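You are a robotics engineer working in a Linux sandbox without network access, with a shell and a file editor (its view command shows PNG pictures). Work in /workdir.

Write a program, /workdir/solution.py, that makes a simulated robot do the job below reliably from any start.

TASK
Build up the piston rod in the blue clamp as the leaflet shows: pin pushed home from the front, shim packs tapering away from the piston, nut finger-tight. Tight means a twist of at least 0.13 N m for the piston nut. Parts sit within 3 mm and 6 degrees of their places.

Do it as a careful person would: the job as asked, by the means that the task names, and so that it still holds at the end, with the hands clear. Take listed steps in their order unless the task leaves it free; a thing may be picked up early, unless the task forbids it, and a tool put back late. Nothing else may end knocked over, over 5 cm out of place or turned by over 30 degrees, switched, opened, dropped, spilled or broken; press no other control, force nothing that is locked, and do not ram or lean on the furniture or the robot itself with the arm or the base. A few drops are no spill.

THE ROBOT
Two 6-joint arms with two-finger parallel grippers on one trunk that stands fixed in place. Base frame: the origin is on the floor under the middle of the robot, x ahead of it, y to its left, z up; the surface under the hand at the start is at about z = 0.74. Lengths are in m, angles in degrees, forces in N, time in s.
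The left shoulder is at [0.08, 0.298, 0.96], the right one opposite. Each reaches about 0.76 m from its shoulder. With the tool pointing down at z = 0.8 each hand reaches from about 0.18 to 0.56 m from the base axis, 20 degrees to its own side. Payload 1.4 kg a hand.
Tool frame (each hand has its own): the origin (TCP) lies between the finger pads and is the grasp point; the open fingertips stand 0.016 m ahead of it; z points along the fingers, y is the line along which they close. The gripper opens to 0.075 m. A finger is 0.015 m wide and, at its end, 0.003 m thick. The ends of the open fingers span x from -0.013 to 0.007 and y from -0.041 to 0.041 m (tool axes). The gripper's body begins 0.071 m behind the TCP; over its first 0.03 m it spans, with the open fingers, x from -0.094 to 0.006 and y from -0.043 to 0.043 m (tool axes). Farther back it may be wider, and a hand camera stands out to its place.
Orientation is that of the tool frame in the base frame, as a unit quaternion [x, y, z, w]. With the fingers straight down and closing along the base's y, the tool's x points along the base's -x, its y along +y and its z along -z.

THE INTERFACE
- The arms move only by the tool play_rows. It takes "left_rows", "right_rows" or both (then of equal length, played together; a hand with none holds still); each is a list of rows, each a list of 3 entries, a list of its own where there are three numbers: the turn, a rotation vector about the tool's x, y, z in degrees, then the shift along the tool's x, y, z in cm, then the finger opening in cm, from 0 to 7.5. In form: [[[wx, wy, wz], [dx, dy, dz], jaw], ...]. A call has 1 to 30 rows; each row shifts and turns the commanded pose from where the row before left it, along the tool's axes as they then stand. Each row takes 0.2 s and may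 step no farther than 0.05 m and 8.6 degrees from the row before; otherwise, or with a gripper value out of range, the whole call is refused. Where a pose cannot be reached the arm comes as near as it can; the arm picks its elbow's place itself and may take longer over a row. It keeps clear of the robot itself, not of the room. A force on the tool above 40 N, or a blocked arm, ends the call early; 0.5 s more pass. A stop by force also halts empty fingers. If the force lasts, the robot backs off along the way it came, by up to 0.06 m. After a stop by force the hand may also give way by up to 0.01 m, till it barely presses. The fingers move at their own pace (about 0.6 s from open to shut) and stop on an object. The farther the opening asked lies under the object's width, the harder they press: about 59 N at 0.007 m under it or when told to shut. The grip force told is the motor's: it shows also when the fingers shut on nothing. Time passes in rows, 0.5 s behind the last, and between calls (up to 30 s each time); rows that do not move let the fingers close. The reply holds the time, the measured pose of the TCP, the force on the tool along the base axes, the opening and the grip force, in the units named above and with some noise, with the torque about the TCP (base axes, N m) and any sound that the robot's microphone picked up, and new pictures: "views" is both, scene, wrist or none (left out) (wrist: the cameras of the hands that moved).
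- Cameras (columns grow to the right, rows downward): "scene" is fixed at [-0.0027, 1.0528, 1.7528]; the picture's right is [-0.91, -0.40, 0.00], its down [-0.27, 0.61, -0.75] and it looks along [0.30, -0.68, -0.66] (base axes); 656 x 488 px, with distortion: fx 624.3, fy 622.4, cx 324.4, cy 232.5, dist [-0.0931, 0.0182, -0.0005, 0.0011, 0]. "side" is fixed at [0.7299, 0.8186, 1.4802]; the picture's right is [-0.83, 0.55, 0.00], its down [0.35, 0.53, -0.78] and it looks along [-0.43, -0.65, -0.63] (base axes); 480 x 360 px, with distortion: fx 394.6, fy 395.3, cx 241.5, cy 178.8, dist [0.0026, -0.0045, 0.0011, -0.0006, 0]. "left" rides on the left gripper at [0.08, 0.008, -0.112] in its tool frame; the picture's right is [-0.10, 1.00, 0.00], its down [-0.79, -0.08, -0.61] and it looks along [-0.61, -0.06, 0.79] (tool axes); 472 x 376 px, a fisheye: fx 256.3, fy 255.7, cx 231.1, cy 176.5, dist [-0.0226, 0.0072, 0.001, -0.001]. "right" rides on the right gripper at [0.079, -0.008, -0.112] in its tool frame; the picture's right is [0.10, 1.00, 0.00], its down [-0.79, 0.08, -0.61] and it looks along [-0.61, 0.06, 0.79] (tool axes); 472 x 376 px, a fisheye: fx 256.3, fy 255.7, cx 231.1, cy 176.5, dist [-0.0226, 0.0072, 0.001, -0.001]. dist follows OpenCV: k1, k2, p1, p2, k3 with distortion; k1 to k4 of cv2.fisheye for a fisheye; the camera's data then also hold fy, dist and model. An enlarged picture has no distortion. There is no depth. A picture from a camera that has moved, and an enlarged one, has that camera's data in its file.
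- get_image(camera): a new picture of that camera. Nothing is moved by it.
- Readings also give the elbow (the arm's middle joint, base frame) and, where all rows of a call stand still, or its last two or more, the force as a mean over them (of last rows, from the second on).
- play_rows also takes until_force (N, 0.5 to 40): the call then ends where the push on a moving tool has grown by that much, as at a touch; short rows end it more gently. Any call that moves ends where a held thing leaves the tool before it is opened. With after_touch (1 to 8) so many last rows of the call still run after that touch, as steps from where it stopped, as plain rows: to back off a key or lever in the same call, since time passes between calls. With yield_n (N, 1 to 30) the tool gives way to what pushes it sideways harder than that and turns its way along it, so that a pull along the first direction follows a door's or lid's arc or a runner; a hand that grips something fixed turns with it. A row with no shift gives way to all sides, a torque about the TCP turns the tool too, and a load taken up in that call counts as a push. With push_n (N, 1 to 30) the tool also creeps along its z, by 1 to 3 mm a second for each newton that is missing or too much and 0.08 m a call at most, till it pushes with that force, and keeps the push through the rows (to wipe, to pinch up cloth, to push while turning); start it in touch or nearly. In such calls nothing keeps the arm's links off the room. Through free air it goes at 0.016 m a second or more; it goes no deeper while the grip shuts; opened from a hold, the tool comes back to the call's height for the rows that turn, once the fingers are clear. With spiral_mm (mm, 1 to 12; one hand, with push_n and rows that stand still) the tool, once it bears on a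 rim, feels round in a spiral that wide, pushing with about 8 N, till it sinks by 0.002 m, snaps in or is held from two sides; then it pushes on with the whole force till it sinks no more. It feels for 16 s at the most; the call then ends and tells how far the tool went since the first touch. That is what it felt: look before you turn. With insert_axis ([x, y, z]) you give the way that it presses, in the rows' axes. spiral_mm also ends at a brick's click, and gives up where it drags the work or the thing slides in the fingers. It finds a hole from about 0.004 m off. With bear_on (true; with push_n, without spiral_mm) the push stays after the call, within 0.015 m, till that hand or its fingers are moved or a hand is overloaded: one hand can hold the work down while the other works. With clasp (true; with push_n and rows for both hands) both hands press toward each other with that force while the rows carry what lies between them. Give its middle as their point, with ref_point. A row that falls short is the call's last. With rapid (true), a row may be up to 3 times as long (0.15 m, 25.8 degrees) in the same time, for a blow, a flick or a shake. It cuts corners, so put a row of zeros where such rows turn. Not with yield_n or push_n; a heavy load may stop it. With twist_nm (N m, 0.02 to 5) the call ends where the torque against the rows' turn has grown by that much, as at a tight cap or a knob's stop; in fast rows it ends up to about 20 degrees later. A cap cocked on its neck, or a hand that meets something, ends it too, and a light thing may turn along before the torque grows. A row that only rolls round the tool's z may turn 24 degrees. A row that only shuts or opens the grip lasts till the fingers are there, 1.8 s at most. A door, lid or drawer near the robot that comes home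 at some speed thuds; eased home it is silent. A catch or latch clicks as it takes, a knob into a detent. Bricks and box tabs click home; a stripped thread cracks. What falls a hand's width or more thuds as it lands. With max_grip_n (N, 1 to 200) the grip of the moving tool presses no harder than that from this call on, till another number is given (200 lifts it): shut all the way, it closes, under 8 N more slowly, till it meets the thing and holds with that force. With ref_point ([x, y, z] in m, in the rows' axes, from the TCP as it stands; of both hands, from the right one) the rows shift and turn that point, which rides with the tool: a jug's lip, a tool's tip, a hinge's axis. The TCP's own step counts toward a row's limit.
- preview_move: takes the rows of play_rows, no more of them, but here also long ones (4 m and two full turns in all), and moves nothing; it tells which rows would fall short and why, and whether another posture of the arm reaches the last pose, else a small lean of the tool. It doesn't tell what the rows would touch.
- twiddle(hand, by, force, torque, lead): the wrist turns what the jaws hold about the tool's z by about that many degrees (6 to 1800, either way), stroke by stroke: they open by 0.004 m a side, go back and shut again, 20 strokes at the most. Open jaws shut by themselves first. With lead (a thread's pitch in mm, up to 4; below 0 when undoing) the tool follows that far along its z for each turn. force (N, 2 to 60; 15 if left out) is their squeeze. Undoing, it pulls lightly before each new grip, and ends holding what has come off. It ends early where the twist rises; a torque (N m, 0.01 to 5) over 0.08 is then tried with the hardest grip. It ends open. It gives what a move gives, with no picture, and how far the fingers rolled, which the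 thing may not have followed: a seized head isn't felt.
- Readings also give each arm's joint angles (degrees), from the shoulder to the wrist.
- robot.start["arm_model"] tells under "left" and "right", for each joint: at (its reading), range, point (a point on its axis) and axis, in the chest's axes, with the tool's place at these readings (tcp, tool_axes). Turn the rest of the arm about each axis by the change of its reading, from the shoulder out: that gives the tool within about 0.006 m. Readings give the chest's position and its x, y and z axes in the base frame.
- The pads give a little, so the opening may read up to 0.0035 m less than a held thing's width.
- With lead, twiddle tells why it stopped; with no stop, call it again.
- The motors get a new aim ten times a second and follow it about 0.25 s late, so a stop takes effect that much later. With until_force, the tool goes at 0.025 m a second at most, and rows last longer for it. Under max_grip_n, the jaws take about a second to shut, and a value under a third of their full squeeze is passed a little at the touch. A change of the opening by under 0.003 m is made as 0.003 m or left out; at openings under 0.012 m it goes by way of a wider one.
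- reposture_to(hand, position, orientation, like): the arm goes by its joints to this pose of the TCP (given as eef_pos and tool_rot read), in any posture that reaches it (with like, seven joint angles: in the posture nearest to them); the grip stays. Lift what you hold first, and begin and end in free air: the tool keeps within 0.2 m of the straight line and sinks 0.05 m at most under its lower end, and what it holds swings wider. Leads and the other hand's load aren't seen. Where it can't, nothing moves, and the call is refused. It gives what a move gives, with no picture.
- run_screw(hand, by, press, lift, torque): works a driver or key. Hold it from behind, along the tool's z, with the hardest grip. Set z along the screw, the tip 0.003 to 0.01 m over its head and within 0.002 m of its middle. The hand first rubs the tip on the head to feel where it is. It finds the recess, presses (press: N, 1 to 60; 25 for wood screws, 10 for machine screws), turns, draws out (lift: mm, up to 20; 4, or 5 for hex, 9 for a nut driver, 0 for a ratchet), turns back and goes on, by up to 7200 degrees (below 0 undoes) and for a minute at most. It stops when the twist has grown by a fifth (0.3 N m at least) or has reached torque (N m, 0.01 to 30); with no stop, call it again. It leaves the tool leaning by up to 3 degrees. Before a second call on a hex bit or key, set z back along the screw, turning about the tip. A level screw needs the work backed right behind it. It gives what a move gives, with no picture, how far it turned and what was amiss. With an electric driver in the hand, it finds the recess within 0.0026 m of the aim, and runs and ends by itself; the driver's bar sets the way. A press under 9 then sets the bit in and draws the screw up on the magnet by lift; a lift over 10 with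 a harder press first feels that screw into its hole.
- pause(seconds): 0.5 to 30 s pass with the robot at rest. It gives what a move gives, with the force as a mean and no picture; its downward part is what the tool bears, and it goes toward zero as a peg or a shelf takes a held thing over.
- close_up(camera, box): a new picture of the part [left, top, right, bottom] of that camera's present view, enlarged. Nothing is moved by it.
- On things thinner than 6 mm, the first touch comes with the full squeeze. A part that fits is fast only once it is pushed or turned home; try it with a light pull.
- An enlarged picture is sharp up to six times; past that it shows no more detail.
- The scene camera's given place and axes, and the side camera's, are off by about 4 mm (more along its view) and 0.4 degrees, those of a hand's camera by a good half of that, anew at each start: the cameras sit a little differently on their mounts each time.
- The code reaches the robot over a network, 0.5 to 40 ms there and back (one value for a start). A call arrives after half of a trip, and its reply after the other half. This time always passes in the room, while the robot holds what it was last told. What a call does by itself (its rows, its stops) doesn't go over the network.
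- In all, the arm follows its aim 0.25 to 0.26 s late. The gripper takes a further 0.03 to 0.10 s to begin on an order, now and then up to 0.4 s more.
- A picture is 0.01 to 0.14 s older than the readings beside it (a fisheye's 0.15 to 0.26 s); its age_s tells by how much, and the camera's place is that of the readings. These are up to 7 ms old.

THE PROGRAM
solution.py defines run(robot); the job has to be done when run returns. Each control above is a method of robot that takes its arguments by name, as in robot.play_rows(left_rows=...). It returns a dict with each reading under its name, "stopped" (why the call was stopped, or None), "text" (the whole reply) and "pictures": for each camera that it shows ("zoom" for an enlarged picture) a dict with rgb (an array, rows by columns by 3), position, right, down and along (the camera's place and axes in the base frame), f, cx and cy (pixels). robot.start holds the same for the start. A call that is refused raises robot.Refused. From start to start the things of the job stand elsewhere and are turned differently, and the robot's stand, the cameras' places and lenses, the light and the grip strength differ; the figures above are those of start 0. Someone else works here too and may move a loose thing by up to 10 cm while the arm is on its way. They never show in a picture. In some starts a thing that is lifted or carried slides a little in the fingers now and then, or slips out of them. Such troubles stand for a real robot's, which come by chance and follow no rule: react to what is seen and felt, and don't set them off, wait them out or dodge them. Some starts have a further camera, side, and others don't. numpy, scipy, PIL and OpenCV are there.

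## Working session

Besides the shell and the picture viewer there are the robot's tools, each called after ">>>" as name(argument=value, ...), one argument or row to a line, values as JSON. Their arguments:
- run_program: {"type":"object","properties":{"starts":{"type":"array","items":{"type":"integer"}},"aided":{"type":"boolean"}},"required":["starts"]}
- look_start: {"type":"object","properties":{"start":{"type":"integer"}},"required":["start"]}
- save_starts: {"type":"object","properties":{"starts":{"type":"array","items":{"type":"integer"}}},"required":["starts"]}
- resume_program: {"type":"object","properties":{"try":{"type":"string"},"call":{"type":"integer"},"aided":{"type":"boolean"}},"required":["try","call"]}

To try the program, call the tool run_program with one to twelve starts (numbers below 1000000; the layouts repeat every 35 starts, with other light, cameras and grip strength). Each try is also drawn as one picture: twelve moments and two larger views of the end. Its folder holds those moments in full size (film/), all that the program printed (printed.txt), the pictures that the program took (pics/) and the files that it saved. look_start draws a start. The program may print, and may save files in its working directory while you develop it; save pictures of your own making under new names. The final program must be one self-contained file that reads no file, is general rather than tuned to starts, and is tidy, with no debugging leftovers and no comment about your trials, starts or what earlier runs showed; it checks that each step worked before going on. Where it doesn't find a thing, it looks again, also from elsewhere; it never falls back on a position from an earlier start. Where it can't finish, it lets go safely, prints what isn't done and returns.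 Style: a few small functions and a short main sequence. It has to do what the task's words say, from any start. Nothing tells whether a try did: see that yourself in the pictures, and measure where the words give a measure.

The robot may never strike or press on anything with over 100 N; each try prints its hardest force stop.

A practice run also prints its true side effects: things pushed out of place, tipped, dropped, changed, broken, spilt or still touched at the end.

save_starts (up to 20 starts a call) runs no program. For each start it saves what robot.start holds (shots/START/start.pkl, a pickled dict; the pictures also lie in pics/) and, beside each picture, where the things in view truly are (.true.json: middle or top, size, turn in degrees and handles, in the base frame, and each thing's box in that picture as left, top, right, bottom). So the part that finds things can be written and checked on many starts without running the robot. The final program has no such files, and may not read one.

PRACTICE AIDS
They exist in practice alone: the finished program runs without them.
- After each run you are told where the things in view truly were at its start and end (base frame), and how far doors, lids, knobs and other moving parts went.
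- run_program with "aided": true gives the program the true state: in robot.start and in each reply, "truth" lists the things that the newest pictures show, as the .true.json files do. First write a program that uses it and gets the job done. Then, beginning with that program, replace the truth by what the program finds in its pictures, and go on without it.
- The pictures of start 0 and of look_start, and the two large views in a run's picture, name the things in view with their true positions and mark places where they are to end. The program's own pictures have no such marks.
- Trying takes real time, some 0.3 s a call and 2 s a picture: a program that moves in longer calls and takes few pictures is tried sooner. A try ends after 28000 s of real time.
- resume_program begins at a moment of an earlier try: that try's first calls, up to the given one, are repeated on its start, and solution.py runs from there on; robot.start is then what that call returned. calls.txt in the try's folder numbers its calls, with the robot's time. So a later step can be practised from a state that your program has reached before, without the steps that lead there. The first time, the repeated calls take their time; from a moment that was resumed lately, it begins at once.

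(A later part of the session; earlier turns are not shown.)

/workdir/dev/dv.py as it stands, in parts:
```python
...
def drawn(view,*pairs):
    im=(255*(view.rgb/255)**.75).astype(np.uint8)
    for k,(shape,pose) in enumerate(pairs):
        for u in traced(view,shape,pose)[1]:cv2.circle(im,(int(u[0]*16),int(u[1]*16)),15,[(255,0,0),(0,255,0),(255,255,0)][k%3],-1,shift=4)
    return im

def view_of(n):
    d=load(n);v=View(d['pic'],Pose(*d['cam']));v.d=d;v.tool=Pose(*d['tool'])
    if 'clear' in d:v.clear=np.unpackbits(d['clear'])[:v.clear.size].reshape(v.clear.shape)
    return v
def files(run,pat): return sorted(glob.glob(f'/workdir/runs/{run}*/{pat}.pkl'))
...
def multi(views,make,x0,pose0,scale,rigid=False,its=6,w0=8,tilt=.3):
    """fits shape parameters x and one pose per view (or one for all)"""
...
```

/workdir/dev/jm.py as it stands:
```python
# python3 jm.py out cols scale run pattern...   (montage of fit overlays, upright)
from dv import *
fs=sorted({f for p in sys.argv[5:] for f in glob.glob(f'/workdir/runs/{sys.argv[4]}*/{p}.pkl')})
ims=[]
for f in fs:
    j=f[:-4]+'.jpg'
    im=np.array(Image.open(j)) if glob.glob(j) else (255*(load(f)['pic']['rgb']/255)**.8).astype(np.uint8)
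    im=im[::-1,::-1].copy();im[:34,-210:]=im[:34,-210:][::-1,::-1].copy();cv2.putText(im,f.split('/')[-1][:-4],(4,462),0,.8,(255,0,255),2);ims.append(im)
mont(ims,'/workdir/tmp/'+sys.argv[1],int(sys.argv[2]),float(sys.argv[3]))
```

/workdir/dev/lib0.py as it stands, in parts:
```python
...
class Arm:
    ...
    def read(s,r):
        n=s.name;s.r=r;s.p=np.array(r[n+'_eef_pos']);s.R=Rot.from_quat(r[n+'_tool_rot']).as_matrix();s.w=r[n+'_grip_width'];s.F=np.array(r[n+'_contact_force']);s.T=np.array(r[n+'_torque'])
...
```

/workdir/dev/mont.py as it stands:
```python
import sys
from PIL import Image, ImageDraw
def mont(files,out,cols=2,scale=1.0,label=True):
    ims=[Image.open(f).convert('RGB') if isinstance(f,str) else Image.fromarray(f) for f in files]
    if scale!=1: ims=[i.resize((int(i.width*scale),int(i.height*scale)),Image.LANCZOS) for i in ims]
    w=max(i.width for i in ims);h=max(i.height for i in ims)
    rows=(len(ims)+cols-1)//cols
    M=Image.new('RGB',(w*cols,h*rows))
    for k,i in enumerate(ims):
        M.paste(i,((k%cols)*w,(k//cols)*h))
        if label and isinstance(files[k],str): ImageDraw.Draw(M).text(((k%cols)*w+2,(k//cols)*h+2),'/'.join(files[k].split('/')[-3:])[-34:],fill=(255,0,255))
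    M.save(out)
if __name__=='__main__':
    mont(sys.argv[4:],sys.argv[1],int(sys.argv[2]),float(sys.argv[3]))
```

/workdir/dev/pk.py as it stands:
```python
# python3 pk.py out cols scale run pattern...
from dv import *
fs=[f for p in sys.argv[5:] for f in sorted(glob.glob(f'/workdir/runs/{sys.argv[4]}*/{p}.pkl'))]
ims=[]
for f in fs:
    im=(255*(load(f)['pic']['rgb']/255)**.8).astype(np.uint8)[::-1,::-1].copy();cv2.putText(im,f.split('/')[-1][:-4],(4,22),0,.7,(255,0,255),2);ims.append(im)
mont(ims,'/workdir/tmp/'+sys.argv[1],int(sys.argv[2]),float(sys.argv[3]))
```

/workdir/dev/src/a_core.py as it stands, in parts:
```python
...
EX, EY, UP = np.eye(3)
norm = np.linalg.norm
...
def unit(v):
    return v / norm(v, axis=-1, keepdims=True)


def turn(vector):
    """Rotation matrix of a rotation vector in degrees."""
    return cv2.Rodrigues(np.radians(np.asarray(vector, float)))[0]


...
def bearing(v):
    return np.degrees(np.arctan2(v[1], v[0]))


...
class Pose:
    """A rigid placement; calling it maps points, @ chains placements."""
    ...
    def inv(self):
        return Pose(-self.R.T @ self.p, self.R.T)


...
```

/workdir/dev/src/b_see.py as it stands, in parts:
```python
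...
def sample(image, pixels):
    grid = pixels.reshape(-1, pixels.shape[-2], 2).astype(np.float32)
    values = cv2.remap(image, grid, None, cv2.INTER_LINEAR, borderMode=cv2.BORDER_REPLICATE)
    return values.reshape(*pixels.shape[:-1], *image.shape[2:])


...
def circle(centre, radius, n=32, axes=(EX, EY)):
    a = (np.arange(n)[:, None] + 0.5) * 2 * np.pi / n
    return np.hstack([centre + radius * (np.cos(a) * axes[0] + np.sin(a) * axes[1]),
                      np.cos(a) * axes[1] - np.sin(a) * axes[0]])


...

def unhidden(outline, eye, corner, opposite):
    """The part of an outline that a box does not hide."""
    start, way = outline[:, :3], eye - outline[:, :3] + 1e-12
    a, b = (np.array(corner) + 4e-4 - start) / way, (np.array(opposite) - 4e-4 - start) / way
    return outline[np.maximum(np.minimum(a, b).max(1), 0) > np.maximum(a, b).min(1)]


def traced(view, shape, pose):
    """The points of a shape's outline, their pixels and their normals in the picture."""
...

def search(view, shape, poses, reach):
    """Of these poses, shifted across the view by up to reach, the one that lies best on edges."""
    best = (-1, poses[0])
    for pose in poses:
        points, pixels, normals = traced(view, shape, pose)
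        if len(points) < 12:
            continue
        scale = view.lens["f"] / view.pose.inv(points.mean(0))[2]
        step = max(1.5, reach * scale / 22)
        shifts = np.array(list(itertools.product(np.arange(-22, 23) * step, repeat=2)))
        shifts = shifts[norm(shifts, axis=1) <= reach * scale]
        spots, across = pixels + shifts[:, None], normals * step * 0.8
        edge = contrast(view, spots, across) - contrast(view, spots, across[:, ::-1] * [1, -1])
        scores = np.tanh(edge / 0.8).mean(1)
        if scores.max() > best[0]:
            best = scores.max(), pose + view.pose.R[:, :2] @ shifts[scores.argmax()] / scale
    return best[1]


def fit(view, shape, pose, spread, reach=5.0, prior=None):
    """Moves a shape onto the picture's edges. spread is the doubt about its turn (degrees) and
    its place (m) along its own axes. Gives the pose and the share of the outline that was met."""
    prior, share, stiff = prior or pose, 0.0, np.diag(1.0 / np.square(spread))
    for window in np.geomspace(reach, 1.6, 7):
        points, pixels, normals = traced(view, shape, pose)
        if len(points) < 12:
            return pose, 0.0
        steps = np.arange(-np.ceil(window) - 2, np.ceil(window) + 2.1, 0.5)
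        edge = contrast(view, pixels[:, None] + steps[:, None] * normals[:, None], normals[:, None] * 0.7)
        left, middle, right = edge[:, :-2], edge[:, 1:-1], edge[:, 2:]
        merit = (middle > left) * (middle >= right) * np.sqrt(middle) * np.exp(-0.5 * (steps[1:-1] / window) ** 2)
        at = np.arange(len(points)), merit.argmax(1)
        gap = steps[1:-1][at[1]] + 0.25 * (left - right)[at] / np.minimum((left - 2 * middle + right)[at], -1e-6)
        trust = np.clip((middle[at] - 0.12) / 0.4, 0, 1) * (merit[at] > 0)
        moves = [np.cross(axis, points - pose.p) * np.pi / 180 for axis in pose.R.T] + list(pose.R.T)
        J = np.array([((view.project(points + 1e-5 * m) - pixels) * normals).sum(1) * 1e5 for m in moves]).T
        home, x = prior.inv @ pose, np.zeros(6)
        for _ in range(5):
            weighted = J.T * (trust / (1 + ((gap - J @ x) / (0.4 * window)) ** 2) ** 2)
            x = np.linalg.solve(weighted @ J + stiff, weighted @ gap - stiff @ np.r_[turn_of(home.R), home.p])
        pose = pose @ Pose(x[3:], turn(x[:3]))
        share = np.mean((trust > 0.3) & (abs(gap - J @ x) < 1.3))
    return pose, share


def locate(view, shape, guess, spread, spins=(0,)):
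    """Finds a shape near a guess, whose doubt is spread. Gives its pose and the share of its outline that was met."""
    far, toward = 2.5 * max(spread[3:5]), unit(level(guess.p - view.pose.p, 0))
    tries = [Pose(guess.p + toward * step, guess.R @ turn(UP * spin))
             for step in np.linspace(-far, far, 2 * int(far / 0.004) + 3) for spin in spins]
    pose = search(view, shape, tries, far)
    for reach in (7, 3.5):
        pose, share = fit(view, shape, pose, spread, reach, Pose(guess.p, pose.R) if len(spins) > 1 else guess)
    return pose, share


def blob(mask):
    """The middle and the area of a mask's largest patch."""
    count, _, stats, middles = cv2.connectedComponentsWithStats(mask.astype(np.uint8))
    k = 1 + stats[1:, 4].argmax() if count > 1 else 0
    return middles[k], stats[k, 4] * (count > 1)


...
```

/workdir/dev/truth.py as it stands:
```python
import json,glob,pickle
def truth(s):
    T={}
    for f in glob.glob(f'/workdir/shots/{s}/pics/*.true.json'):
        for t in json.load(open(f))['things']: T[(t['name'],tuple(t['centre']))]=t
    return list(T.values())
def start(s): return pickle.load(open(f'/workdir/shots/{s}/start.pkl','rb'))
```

```bash
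cd /workdir; cat runs/018*/log.txt | sed -e 's/ t [0-9.]* p \[[^]]*\]//' -e 's/ rot .* w / w /' | cut -c1-100 | grep -v hover; cd dev;  python3 jm.py a.jpg 9 .31 018 '*take' '*seat' 
```

```text
== seal keeper 0.107
right [  2.  23. 145. -29.  18. -19.] [42. 38. 60. 36. -0.  0.]
#428 took right F [-0.5  0.6 -1. ] T [-0.03, -0.04, -0.06] w 0.0308 21.5
in hand [0.6 0.1 2. ][-0.1 -0.4  0. ]
tip [  2.3  -2.6 202.3][ 0.2 -0.2 -0. ] 0.87
in hand [ 0.1 -0.  -0.1][-0.  0.  0.]
tip [  1.8  -2.6 202.1][ 0.2 -0.3  0. ] 0.9
#448 slid 0 0 right err [-0.2  0.2 -9.3] w 0.0308 21.7
#457 slid 0 0 right err [-1.1  1.7 -8.3] w 0.0308 22.4
left -0.0017827728020542999
#460 low right err [ -0.6   1.6 -89.3] w 0.0308 20.9
drop 0.008499999999999994
seat [-0.1  0.7  0. ][ 0.4 -0.5  0.1] 0.8387096774193549
STASH ring5 call 464
== spring 0.11
left [ 29.  20. 160. -44.  10. -10.] [-27.  12.  96.  27.  -0.  -0.]
#479 took left F [ 0.   0.2 -0.4] T [0.0, 0.02, 0.0] w 0.0216 17.0
in hand [-1.4 -0.7  2.5][-0.  -0.3 -0. ]
tip [  2.7   1.3 203.3][-0.  -0.1 -0. ] 0.96
in hand [-0.7  0.   0.1][ 0.   0.5 -0. ]
tip [  3.4   2.2 203.3][-0.2 -0.3  0. ] 0.95
#505 slid 0 0 left err [ 0.6  0.5 -2.1] w 0.0216 16.8
#516 slid 1 0 left err [ 0.6 -0.4 -1.7] w 0.0216 16.7
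#528 slid -1 0 left err [ 3.8 -1.3 -3.9] w 0.0216 16.5
#534 slid 2 0 left err [ 1.6 -0.7 -8.7] w 0.0216 16.4
#545 slid 0 0 left err [-0.5 -1.  -2. ] w 0.0216 16.5
#557 slid 1 0 left err [ 0.4 -0.8 -5.7] w 0.0216 16.2
left 0.00015530380519424014
#560 low left err [  2.8  -2.2 -89.8] w 0.0216 16.2
drop 0.0030000000000000027
seat [ 1.  -1.9 -3.1][-0.3  0.7  0. ] 0.4606741573033708
STASH ring6 call 564
== spring collar 0.14
left [ -6.  15. 163. -26.  37. -49.] [-27.  12.  96.  26.  -0.  -0.]
#588 took left F [ 0.2  0.1 -0.3] T [-0.01, -0.04, 0.03] w 0.0272 20.6
in hand [-0.1  0.1 -0.6][ 1.  -0.1  0. ]
tip [  3.5   2.4 203.2][-0.1 -0.2 -0. ] 0.97
in hand [-0.1 -0.   0. ][-0.   0.1  0. ]
tip [  3.2   2.5 203. ][-0.2 -0.4  0.2] 0.94
#610 slid 0 0 left err [ 0.1  0.3 -7. ] w 0.0272 20.5
#621 slid 0 0 left err [ 0.1 -1.  -8.6] w 0.0272 20.4
left -0.0009503009970409648
#622 low left err [  0.1  -1.3 -61. ] w 0.0272 20.8
drop 0.0030000000000000027
seat [ 0.6 -2.  -0.8][-0.2 -0.5  0. ] 0.859375
STASH ring7 call 626
== stop plate 0.159
right [  5.  35. 122. -22.   0.  -0.] [42. 38. 60. 36. -0.  0.]
#644 took right F [-0.2  0.9 -2.1] T [-0.01, -0.01, -0.01] w 0.029 22.1
in hand [-1.3  0.1 -0.5][-0.2 -0.1  0.1]
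tip [  1.5  -1.8 202.3][ 0.  -0.1  0. ] 0.92
in hand [-0.1 -0.   0. ][-0.  0.  0.]
tip [  1.   -1.5 202.5][ 0.  -0.2  0. ] 0.92
#662 slid 0 0 right err [-0.2  0.4 -7. ] w 0.029 21.9
left 0.00041143803868637363
#664 low right err [ -0.3   0.6 -35.1] w 0.029 22.1
drop 0.0085
seat [ 0.3  0.  -0.1][ 0.3 -0.2  0. ] 0.8666666666666667
STASH ring8 call 668
== small blue shims 0.163
left [-44.  71.  49.  15.   0.  -0.] [-27.  12.  98.  25.  -0.  -0.]
#691 took left F [-1.5  0.4  0.2] T [-0.02, 0.01, 0.0] w 0.022 21.1
in hand [ 1.3 -0.1  1.3][-0.2 -0.9 -0. ]
tip [  3.1   2.2 203.2][ 0.1 -0.1 -0. ] 0.97
in hand [ 0.6 -0.1 -0.2][-0.  -0.1 -0. ]
tip [  3.4   2.5 203.5][ 0.  -0.1 -0. ] 0.93
#713 slid 0 0 left err [-0.8 -1.2 -1.9] w 0.022 21.6
#719 slid 1 0 left err [ 0.3 -0.2 -9.3] w 0.022 21.2
left -0.0017444792725179736
#721 low left err [  0.2  -1.5 -33.2] w 0.022 21.6
drop 0.0085
seat [ 0.1 -1.4 -0.6][-0.  -0.1  0. ] 0.7333333333333333
STASH ring9 call 725
== large blue shims 0.165
right [ -0.  27. 138. -30.  -0.   0.] [42. 38. 60. 36. -0.  0.]
#739 took right F [0.  0.1 0. ] T [0.01, -0.04, -0.01] w 0.0338 22.0
in hand [ 0.9 -0.  -0.2][ 0.   0.1 -0. ]
tip [  2.1  -2.6 202.7][ 0.1 -0.   0. ] 0.91
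in hand [ 0.5  0.  -0.2][-0.  -0.2  0. ]
tip [  1.   -2.1 202.7][ 0.  -0.2  0. ] 0.91
#758 slid 0 0 right err [-0.   1.8 -7.9] w 0.0338 21.5
left 0.0007874766065816274
#760 low right err [ -0.2   1.7 -28.7] w 0.0338 22.7
drop 0.0085
seat [-0.   0.7 -0.2][ 0.2 -0.2  0. ] 0.8656716417910447
STASH ring10 call 764
== piston 0.167
left [  0.  22. 158. -45.  -0.   0.] [-27.  12.  96.  26.  -0.  -0.]
#778 took left F [ 1.   0.  -2.3] T [0.01, -0.02, -0.03] w 0.0392 21.6
in hand [-0.4  0.3 -0.8][ 1.1  0.9 -0.1]
tip [  2.2   3.1 199.5][ 0.1 -0.1 -0. ] 0.92
in hand [ 0.1 -0.  -0. ][-0.  -0.  -0.1]
tip [  3.2   2.2 203.4][ 0.1 -0.1 -0. ] 1.0
#800 slid 0 0 left err [ -0.9  -0.7 -10.1] w 0.0392 21.9
left -0.0002983374702789643
#802 low left err [ -0.8   0.2 -33.3] w 0.0392 21.7
drop 0.0030000000000000027
seat [-2.3  0.7  0.3][0.2 0.1 0.3] 0.8804347826086957
STASH ring11 call 806
== large silver shims 0.18100000000000002
right [ 10.  31. 130. -25.   9.  -9.] [42. 38. 60. 36. -0.  0.]
#820 took right F [ 0.3 -0.1 -0.6] T [0.01, -0.04, 0.07] w 0.0338 21.4
in hand [-0.2  0.1  0.1][-0.1  0.   0. ]
tip [  2.3  -2.9 202.6][0.1 0.  0. ] 0.83
in hand [ 0.2 -0.  -0.1][-0.  -0.   0.1]
tip [  2.   -2.6 202.7][ 0.1 -0.1  0. ] 0.91
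#845 slid 0 0 right err [ 0.9 -0.4 -9.2] w 0.0338 21.3
left -0.0019159753142982128
#847 low right err [  0.4   0.6 -15.4] w 0.0338 21.4
drop 0.0085
seat [-0.1  0.6 -0.8][ 0.2 -0.2 -0. ] 0.8507462686567164
STASH ring12 call 851
== medium silver shims 0.18300000000000002
left [-57.  52.  87.  -4.   0.  -0.] [-27.  12.  98.  25.  -0.  -0.]
#876 took left F [ 0.5 -0.1 -1.2] T [-0.01, 0.0, 0.02] w 0.026 22.6
in hand [ 0.  -0.7 -0.3][0.1 2.  0.1]
tip [  2.3   1.9 203.5][ 0.  -0.1  0. ] 0.95
in hand [ 0.2 -0.  -0.2][0.  0.2 0. ]
tip [  2.8   2.5 203.5][-0.  -0.1  0. ] 0.95
#894 slid 0 0 left err [ 3.7 -0.4 -1.2] w 0.026 22.9
#906 slid 1 0 left err [ 1.  -1.  -1.6] w 0.026 22.6
#917 slid -1 0 left err [ 0.9 -0.4 -1.5] w 0.0258 22.7
#925 slid 2 0 left err [ 1.3  0.5 -1.5] w 0.0258 22.7
#936 slid -2 0 left err [ 2.7 -1.7 -1.5] w 0.0258 22.3
#942 slid 0 1 left err [ 1.1 -0.4 -1. ] w 0.0258 21.9
#951 slid 0 -1 left err [ 0.2 -0.8 -1.1] w 0.0258 22.5
#962 slid 3 0 left err [ 0.1 -1.6 -1.3] w 0.0258 21.6
#974 slid -3 0 left err [-0.1 -0.2 -2.1] w 0.0258 22.0
```

View /workdir/tmp/a.jpg

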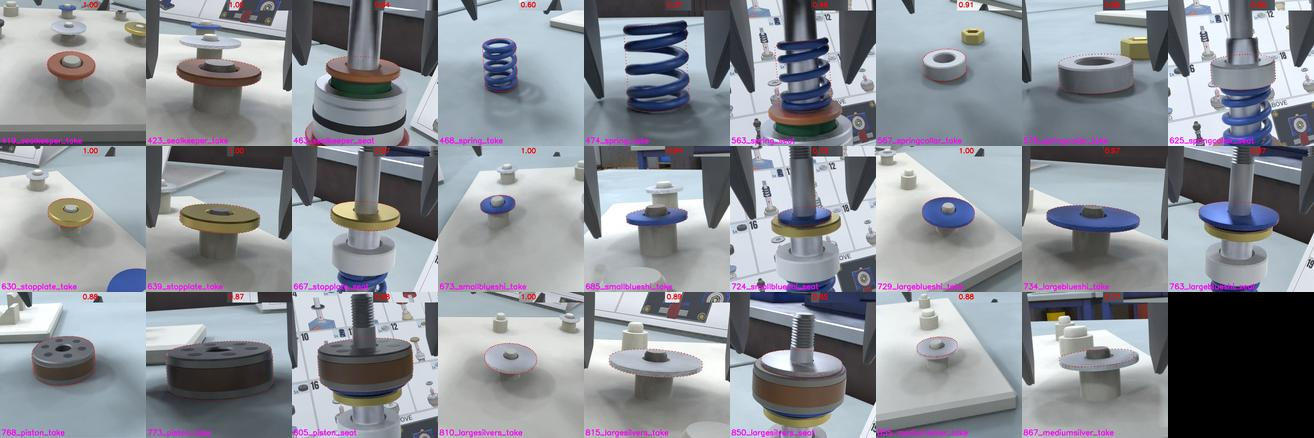

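```bash
cd /workdir/dev
python3 -c "
from truth import *
for t in truth(0):print(t['name'],t['size'],t['foot_top_z'])"; python3 jm.py a.jpg 4 .7 018 '*mediumsilver_take' '*mediumsilver_hand' '*smallblueshi_hand' '*spring_hand'
```

```text
eyed piston rod [0.024, 0.02, 0.204] [0.75, 0.954]
clamp pin [0.022, 0.078, 0.022] [0.761, 0.783]
bump washer [0.038, 0.038, 0.003] [0.762, 0.765]
bump rubber [0.036, 0.036, 0.03] [0.74, 0.77]
end cover [0.046, 0.046, 0.012] [0.74, 0.752]
seal head [0.04, 0.04, 0.022] [0.74, 0.762]
rod seal [0.026, 0.026, 0.009] [0.74, 0.749]
seal keeper [0.032, 0.032, 0.003] [0.762, 0.765]
top-out spring [0.023, 0.023, 0.03] [0.74, 0.77]
spring collar [0.028, 0.028, 0.009] [0.74, 0.749]
stop plate [0.03, 0.03, 0.004] [0.762, 0.766]
small shim pack [0.023, 0.023, 0.002] [0.762, 0.764]
large shim pack [0.035, 0.035, 0.002] [0.762, 0.764]
banded piston [0.04, 0.04, 0.014] [0.74, 0.754]
large shim pack [0.035, 0.035, 0.002] [0.762, 0.764]
medium shim pack [0.028, 0.028, 0.002] [0.762, 0.764]
```

View /workdir/tmp/a.jpg

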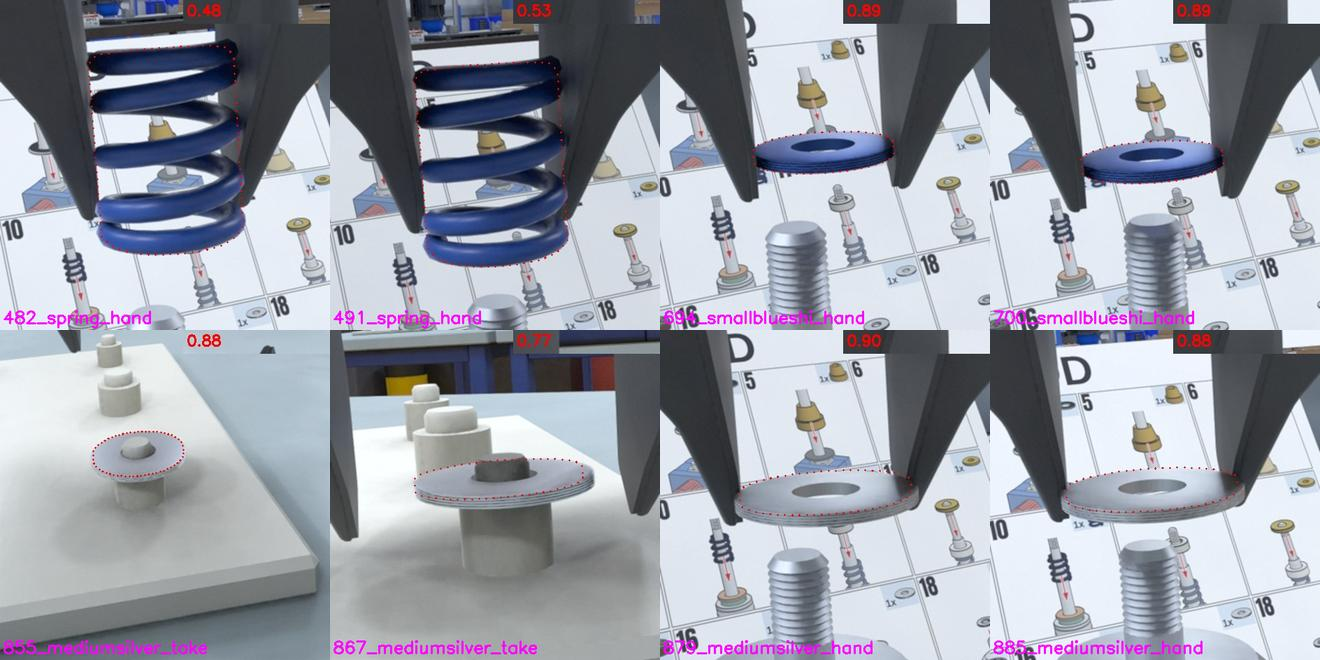

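```bash
cd /workdir/dev; python3 - <<'E'
s=open('src/b_see.py').read()
a=s.index("def search(");b=s.index("def fit(")
s=s[:a]+'''def search(view, shape, poses, reach):
    """Of these poses, shifted across the view by up to reach, the one that lies best on edges."""
    scale = view.lens["f"] / view.pose.inv(poses[len(poses) // 2].p)[2]
    step = max(1.2, reach * scale / 18)
    shifts = np.mgrid[-18:19, -18:19].reshape(2, -1).T * step
    shifts = shifts[norm(shifts, axis=1) <= reach * scale]
    gy, gx = np.gradient(view.soft, axis=(0, 1))
    slant = cv2.GaussianBlur(np.dstack([gx * gx - gy * gy, 2 * gx * gy, gx * gx + gy * gy]).reshape(*gx.shape, 3).sum(3),
                             (0, 0), step / 2.5)
    slant = slant[..., :2] / (slant[..., 2:] + 0.02 / step)
    best = (-np.inf, poses[0])
    for pose in poses:
        points, pixels, normals = traced(view, shape, pose)
        if len(points) >= 12:
            (x, y), found = normals.T, sample(slant, pixels + shifts[:, None])
            scores = (found[..., 0] @ (x * x - y * y) + found[..., 1] @ (2 * x * y)) / len(points)
            if scores.max() > best[0]:
                across = shifts[scores.argmax()] * view.pose.inv(points.mean(0))[2] / view.lens["f"]
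                best = scores.max(), pose + view.pose.R[:, :2] @ across
    return best[1]


'''+s[b:]
a=s.index("def locate(");b=s.index("def blob(")
s=s[:a]+'''def locate(view, shape, guess, spread, spins=(0,)):
    """Finds a shape near a guess, whose doubt is spread. Gives its pose and the share of its outline that was met."""
    far, toward = 2.5 * max(spread[3:]), unit(guess.p - view.pose.p)
    pose = search(view, shape, [Pose(guess.p + toward * step, guess.R @ turn(UP * spin))
                                for step in np.linspace(-far, far, 2 * int(far / 0.005) + 3) for spin in spins], far)
    prior = Pose(guess.p, pose.R)
    pose = fit(view, shape, pose, spread, 4, prior)[0]
    pose = search(view, shape, [pose + toward * step for step in np.linspace(-0.009, 0.009, 13)], 0.0015)
    return fit(view, shape, pose, spread, 2.5, prior)


'''+s[b:]
s=s.replace('''def unhidden(''','''def near_arcs(rims, eye):
    """The near halves of circles about z, from pairs of diameter and height in mm."""
    arcs = np.vstack([circle(UP * z / 1000, d / 2000, int(2 * d)) for d, z in rims])
    return arcs[unit(arcs[:, :2]) @ unit(eye[:2]) > 0.1]


def wire(path, radius, eye):
    """The outline of a round wire that runs along a path."""
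    along, sight = unit(np.gradient(path, axis=0)), unit(path - eye)
    aside = unit(np.cross(along, sight)) * radius
    outline = np.vstack([np.hstack([path + aside, along]), np.hstack([path - aside, along])])
    rays, gaps = unit(outline[:, :3] - eye), path - outline[:, None, :3]
    depth = np.einsum("ijk,ik->ij", gaps, rays)
    return outline[~((depth < 0.001) & ((gaps ** 2).sum(2) - depth ** 2 < (0.93 * radius) ** 2)).any(1)]


def unhidden(''')
s=s.replace("np.dstack([gx * gx - gy * gy, 2 * gx * gy, gx * gx + gy * gy]).reshape(*gx.shape, 3).sum(3),\n                             (0, 0), step / 2.5)","np.stack([gx * gx - gy * gy, 2 * gx * gy, gx * gx + gy * gy], 2).sum(3), (0, 0), step / 2.5)")
open('src/b_see.py','w').write(s)
E
python3 pk.py a.jpg 4 .7 01 '*spring8_hi' '*spring_take'
```

```text
(no output)
```

View /workdir/tmp/a.jpg

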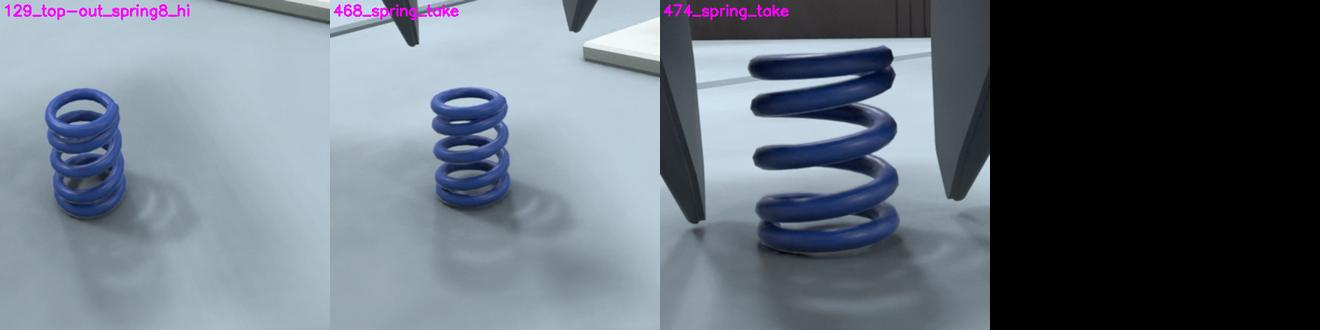

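```bash
cd /workdir/dev; cat > t_spring.py <<'E'
from dv import *
def coil(x):
    N,a,b,R,r=x;t=np.linspace(-N/2,N/2,130)*.1;N,a=N*.1,a*.1
    return np.c_[R*np.cos(2*np.pi*t),R*np.sin(2*np.pi*t),np.interp(t,[-N/2,a-N/2,N/2-a,N/2],[r,r+b,30-r-b,30-r])]/1000,r/1000
mk=lambda x:(lambda e:wire(*coil(x),e))
vs=[view_of(f) for r,p in [('010','*spring8*'),('018','*spring_take'),('018','*spring_hand')] for f in files(r,p)]
x=[48,8,1.5,9.7,1.8]
for it in range(2):
    t=time.time();R=[locate(v,mk(x),Pose(v.d['point']-UP*.015),[.7,.7,20,.005,.005,.003],range(0,360,30)) for v in vs];print(time.time()-t,[round(s,2) for p,s in R],[round(bearing(p.R[:,0])) for p,s in R])
    x,ps,rms=multi(vs,mk,x,[p for p,s in R],[3,3,1,1,.3],w0=5,tilt=1);print(x,rms)
mont([drawn(v,(mk(x),p))[::-1,::-1] for v,p in zip(vs,ps)][1::2],'/workdir/tmp/a.jpg',3,.85)
E
python3 t_spring.py
```

```text
3.5453574657440186 [np.float64(0.07), np.float64(0.3), np.float64(0.57), np.float64(0.38), np.float64(0.37), np.float64(0.39)] [84, 132, -179, -137, 100, 104]
[48.0897  8.4551  1.4926  9.5857  1.7636] 0.16196293854869984
3.71414852142334 [np.float64(0.06), np.float64(0.26), np.float64(0.65), np.float64(0.47), np.float64(0.52), np.float64(0.34)] [92, 124, -152, -152, 128, 111]
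[48.0675  9.3132  1.812   9.3052  1.6744] 0.19352501443022585
```

View /workdir/tmp/a.jpg

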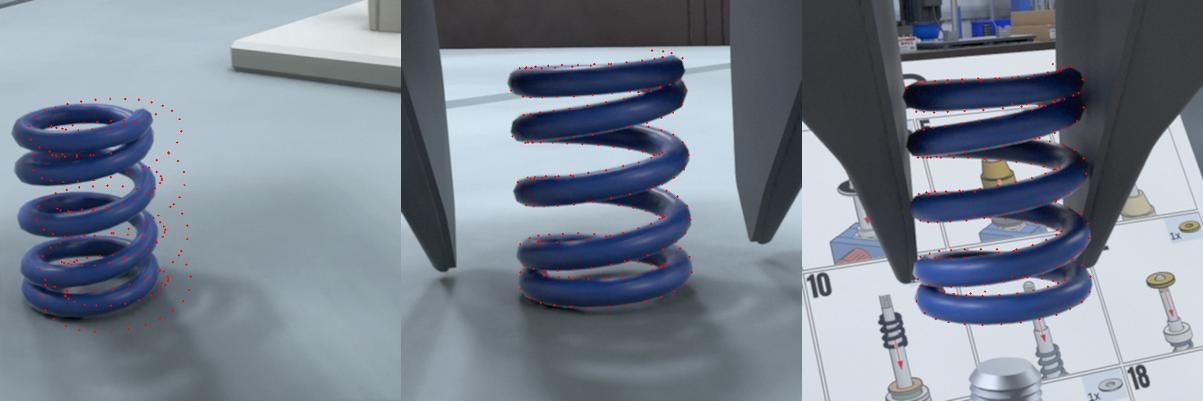

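```bash
cd /workdir/dev; cat > t_spring.py <<'E'
from dv import *
def coil(x):
    N,R,r,e=x;t=np.linspace(-N/2,N/2,130)*.1;N=N*.1
    return np.c_[R*np.cos(2*np.pi*t),R*np.sin(2*np.pi*t),np.interp(t,[1-N/2,N/2-1],[e,30-e])]/1000,r/1000
mk=lambda x:(lambda e:wire(*coil(x),e))
vs=[view_of(f) for r,p in [('018','*spring_take'),('018','*spring_hand')] for f in files(r,p)]
for x in ([50,9.5,1.8,1.8],[52.5,9.5,1.8,1.8]):
  for it in range(2):
    t=time.time();R=[locate(v,mk(x),Pose(v.d['point']-UP*.015),[.7,.7,20,.005,.005,.003],range(0,360,30)) for v in vs];print(time.time()-t,[round(s,2) for p,s in R],[round(bearing(p.R[:,0])) for p,s in R])
    x,ps,rms=multi(vs,mk,x,[p for p,s in R],[3,1,.3,.5],w0=5,tilt=1);print(x,rms)
mont([drawn(v,(mk(x),p))[::-1,::-1] for v,p in zip(vs,ps)][:3],'/workdir/tmp/a.jpg',3,.85)
E
python3 t_spring.py
```

```text
2.263963460922241 [np.float64(0.61), np.float64(0.6), np.float64(0.5), np.float64(0.56)] [-164, -148, 161, 120]
[50.3414  9.7245  1.8728  1.7719] 0.20202813204154588
2.187631368637085 [np.float64(0.67), np.float64(0.69), np.float64(0.61), np.float64(0.61)] [-156, -157, 161, 138]
[50.479  10.0719  1.9108  1.4969] 0.2171766481202356
2.390035390853882 [np.float64(0.66), np.float64(0.64), np.float64(0.62), np.float64(0.54)] [-162, -177, 135, 133]
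[52.2805  9.8064  1.791   1.5587] 0.21795516249962965
2.571676731109619 [np.float64(0.72), np.float64(0.68), np.float64(0.61), np.float64(0.62)] [175, -167, 135, 134]
[52.2358 10.0609  1.8141  1.2789] 0.2191969406491936
```

View /workdir/tmp/a.jpg

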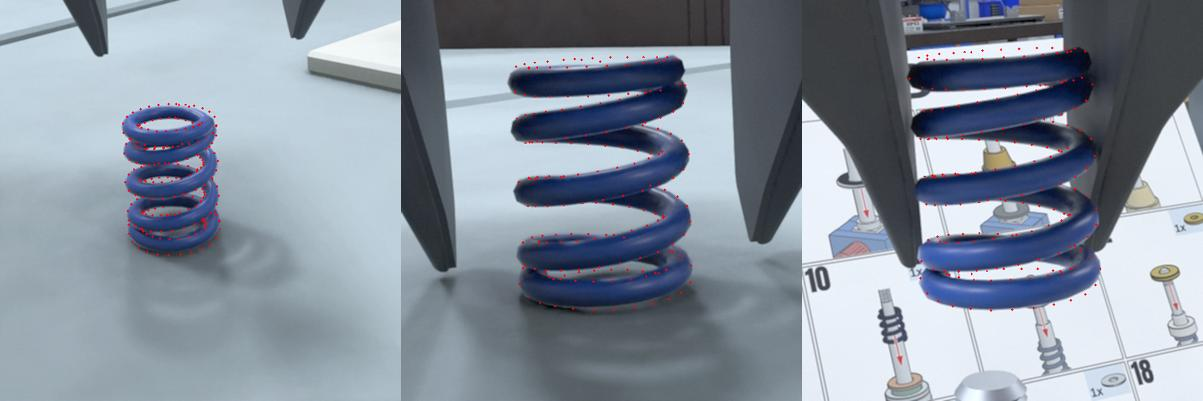

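```bash
cd /workdir/dev; cat > t_spring.py <<'E'
from dv import *
def coil(x):
    N,r=x[:2];N=N*.1;t=np.linspace(0,N,140);R=11.5-r;k=np.array([0,.4,.8,1.2,1.6]);z=np.array(x[2:])
    return np.c_[R*np.cos(2*np.pi*(t-N/2)),R*np.sin(2*np.pi*(t-N/2)),np.interp(t,np.r_[k,N-k[::-1]],np.r_[z,30-z[::-1]])]/1000,r/1000
mk=lambda x:(lambda e:wire(*coil(x),e))
vs=[view_of(f) for r,p in [('018','*spring_take'),('018','*spring_hand')] for f in files(r,p)]
best=0
for x in ([48,1.8,1.8,2.2,3,5,8],[50,1.8,1.5,1.8,2.3,4.5,7.5],[45,1.8,1.8,2.3,3.5,6.5,9.7]):
  R=[locate(v,mk(x),Pose(v.d['point']-UP*.015),[.7,.7,20,.005,.005,.003],range(0,360,30)) for v in vs];ps=[p for p,s in R]
  for it in range(4):
    x,ps,rms=multi(vs,mk,x,ps,[3,.3,1,1,1,1,1],w0=5,tilt=.5)
  sh=[round(fit(v,mk(x),p,[.7,.7,20,.005,.005,.003],2)[1],2) for v,p in zip(vs,ps)];print(x.round(2),rms,sh,[round(bearing(p.R[:,0])) for p in ps])
  if sum(sh)>best:best=sum(sh);mont([drawn(v,(mk(x),p))[::-1,::-1] for v,p in zip(vs,ps)][:3],'/workdir/tmp/a.jpg',3,.85)
E
python3 t_spring.py
```

```text
[48.48  1.75  2.13  1.92  2.56  4.87  8.2 ] 0.2239986258627101 [np.float64(0.84), np.float64(0.71), np.float64(0.71), np.float64(0.7)] [-164, -147, 129, 128]
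[50.45  1.75  0.79  1.58  2.36  4.06  7.39] 0.23556972315677657 [np.float64(0.82), np.float64(0.73), np.float64(0.77), np.float64(0.74)] [-160, -156, 135, 135]
[45.63  1.73  1.24  2.09  2.84  6.05  9.39] 0.22411717917974455 [np.float64(0.89), np.float64(0.82), np.float64(0.78), np.float64(0.74)] [-157, -154, 135, 134]
```

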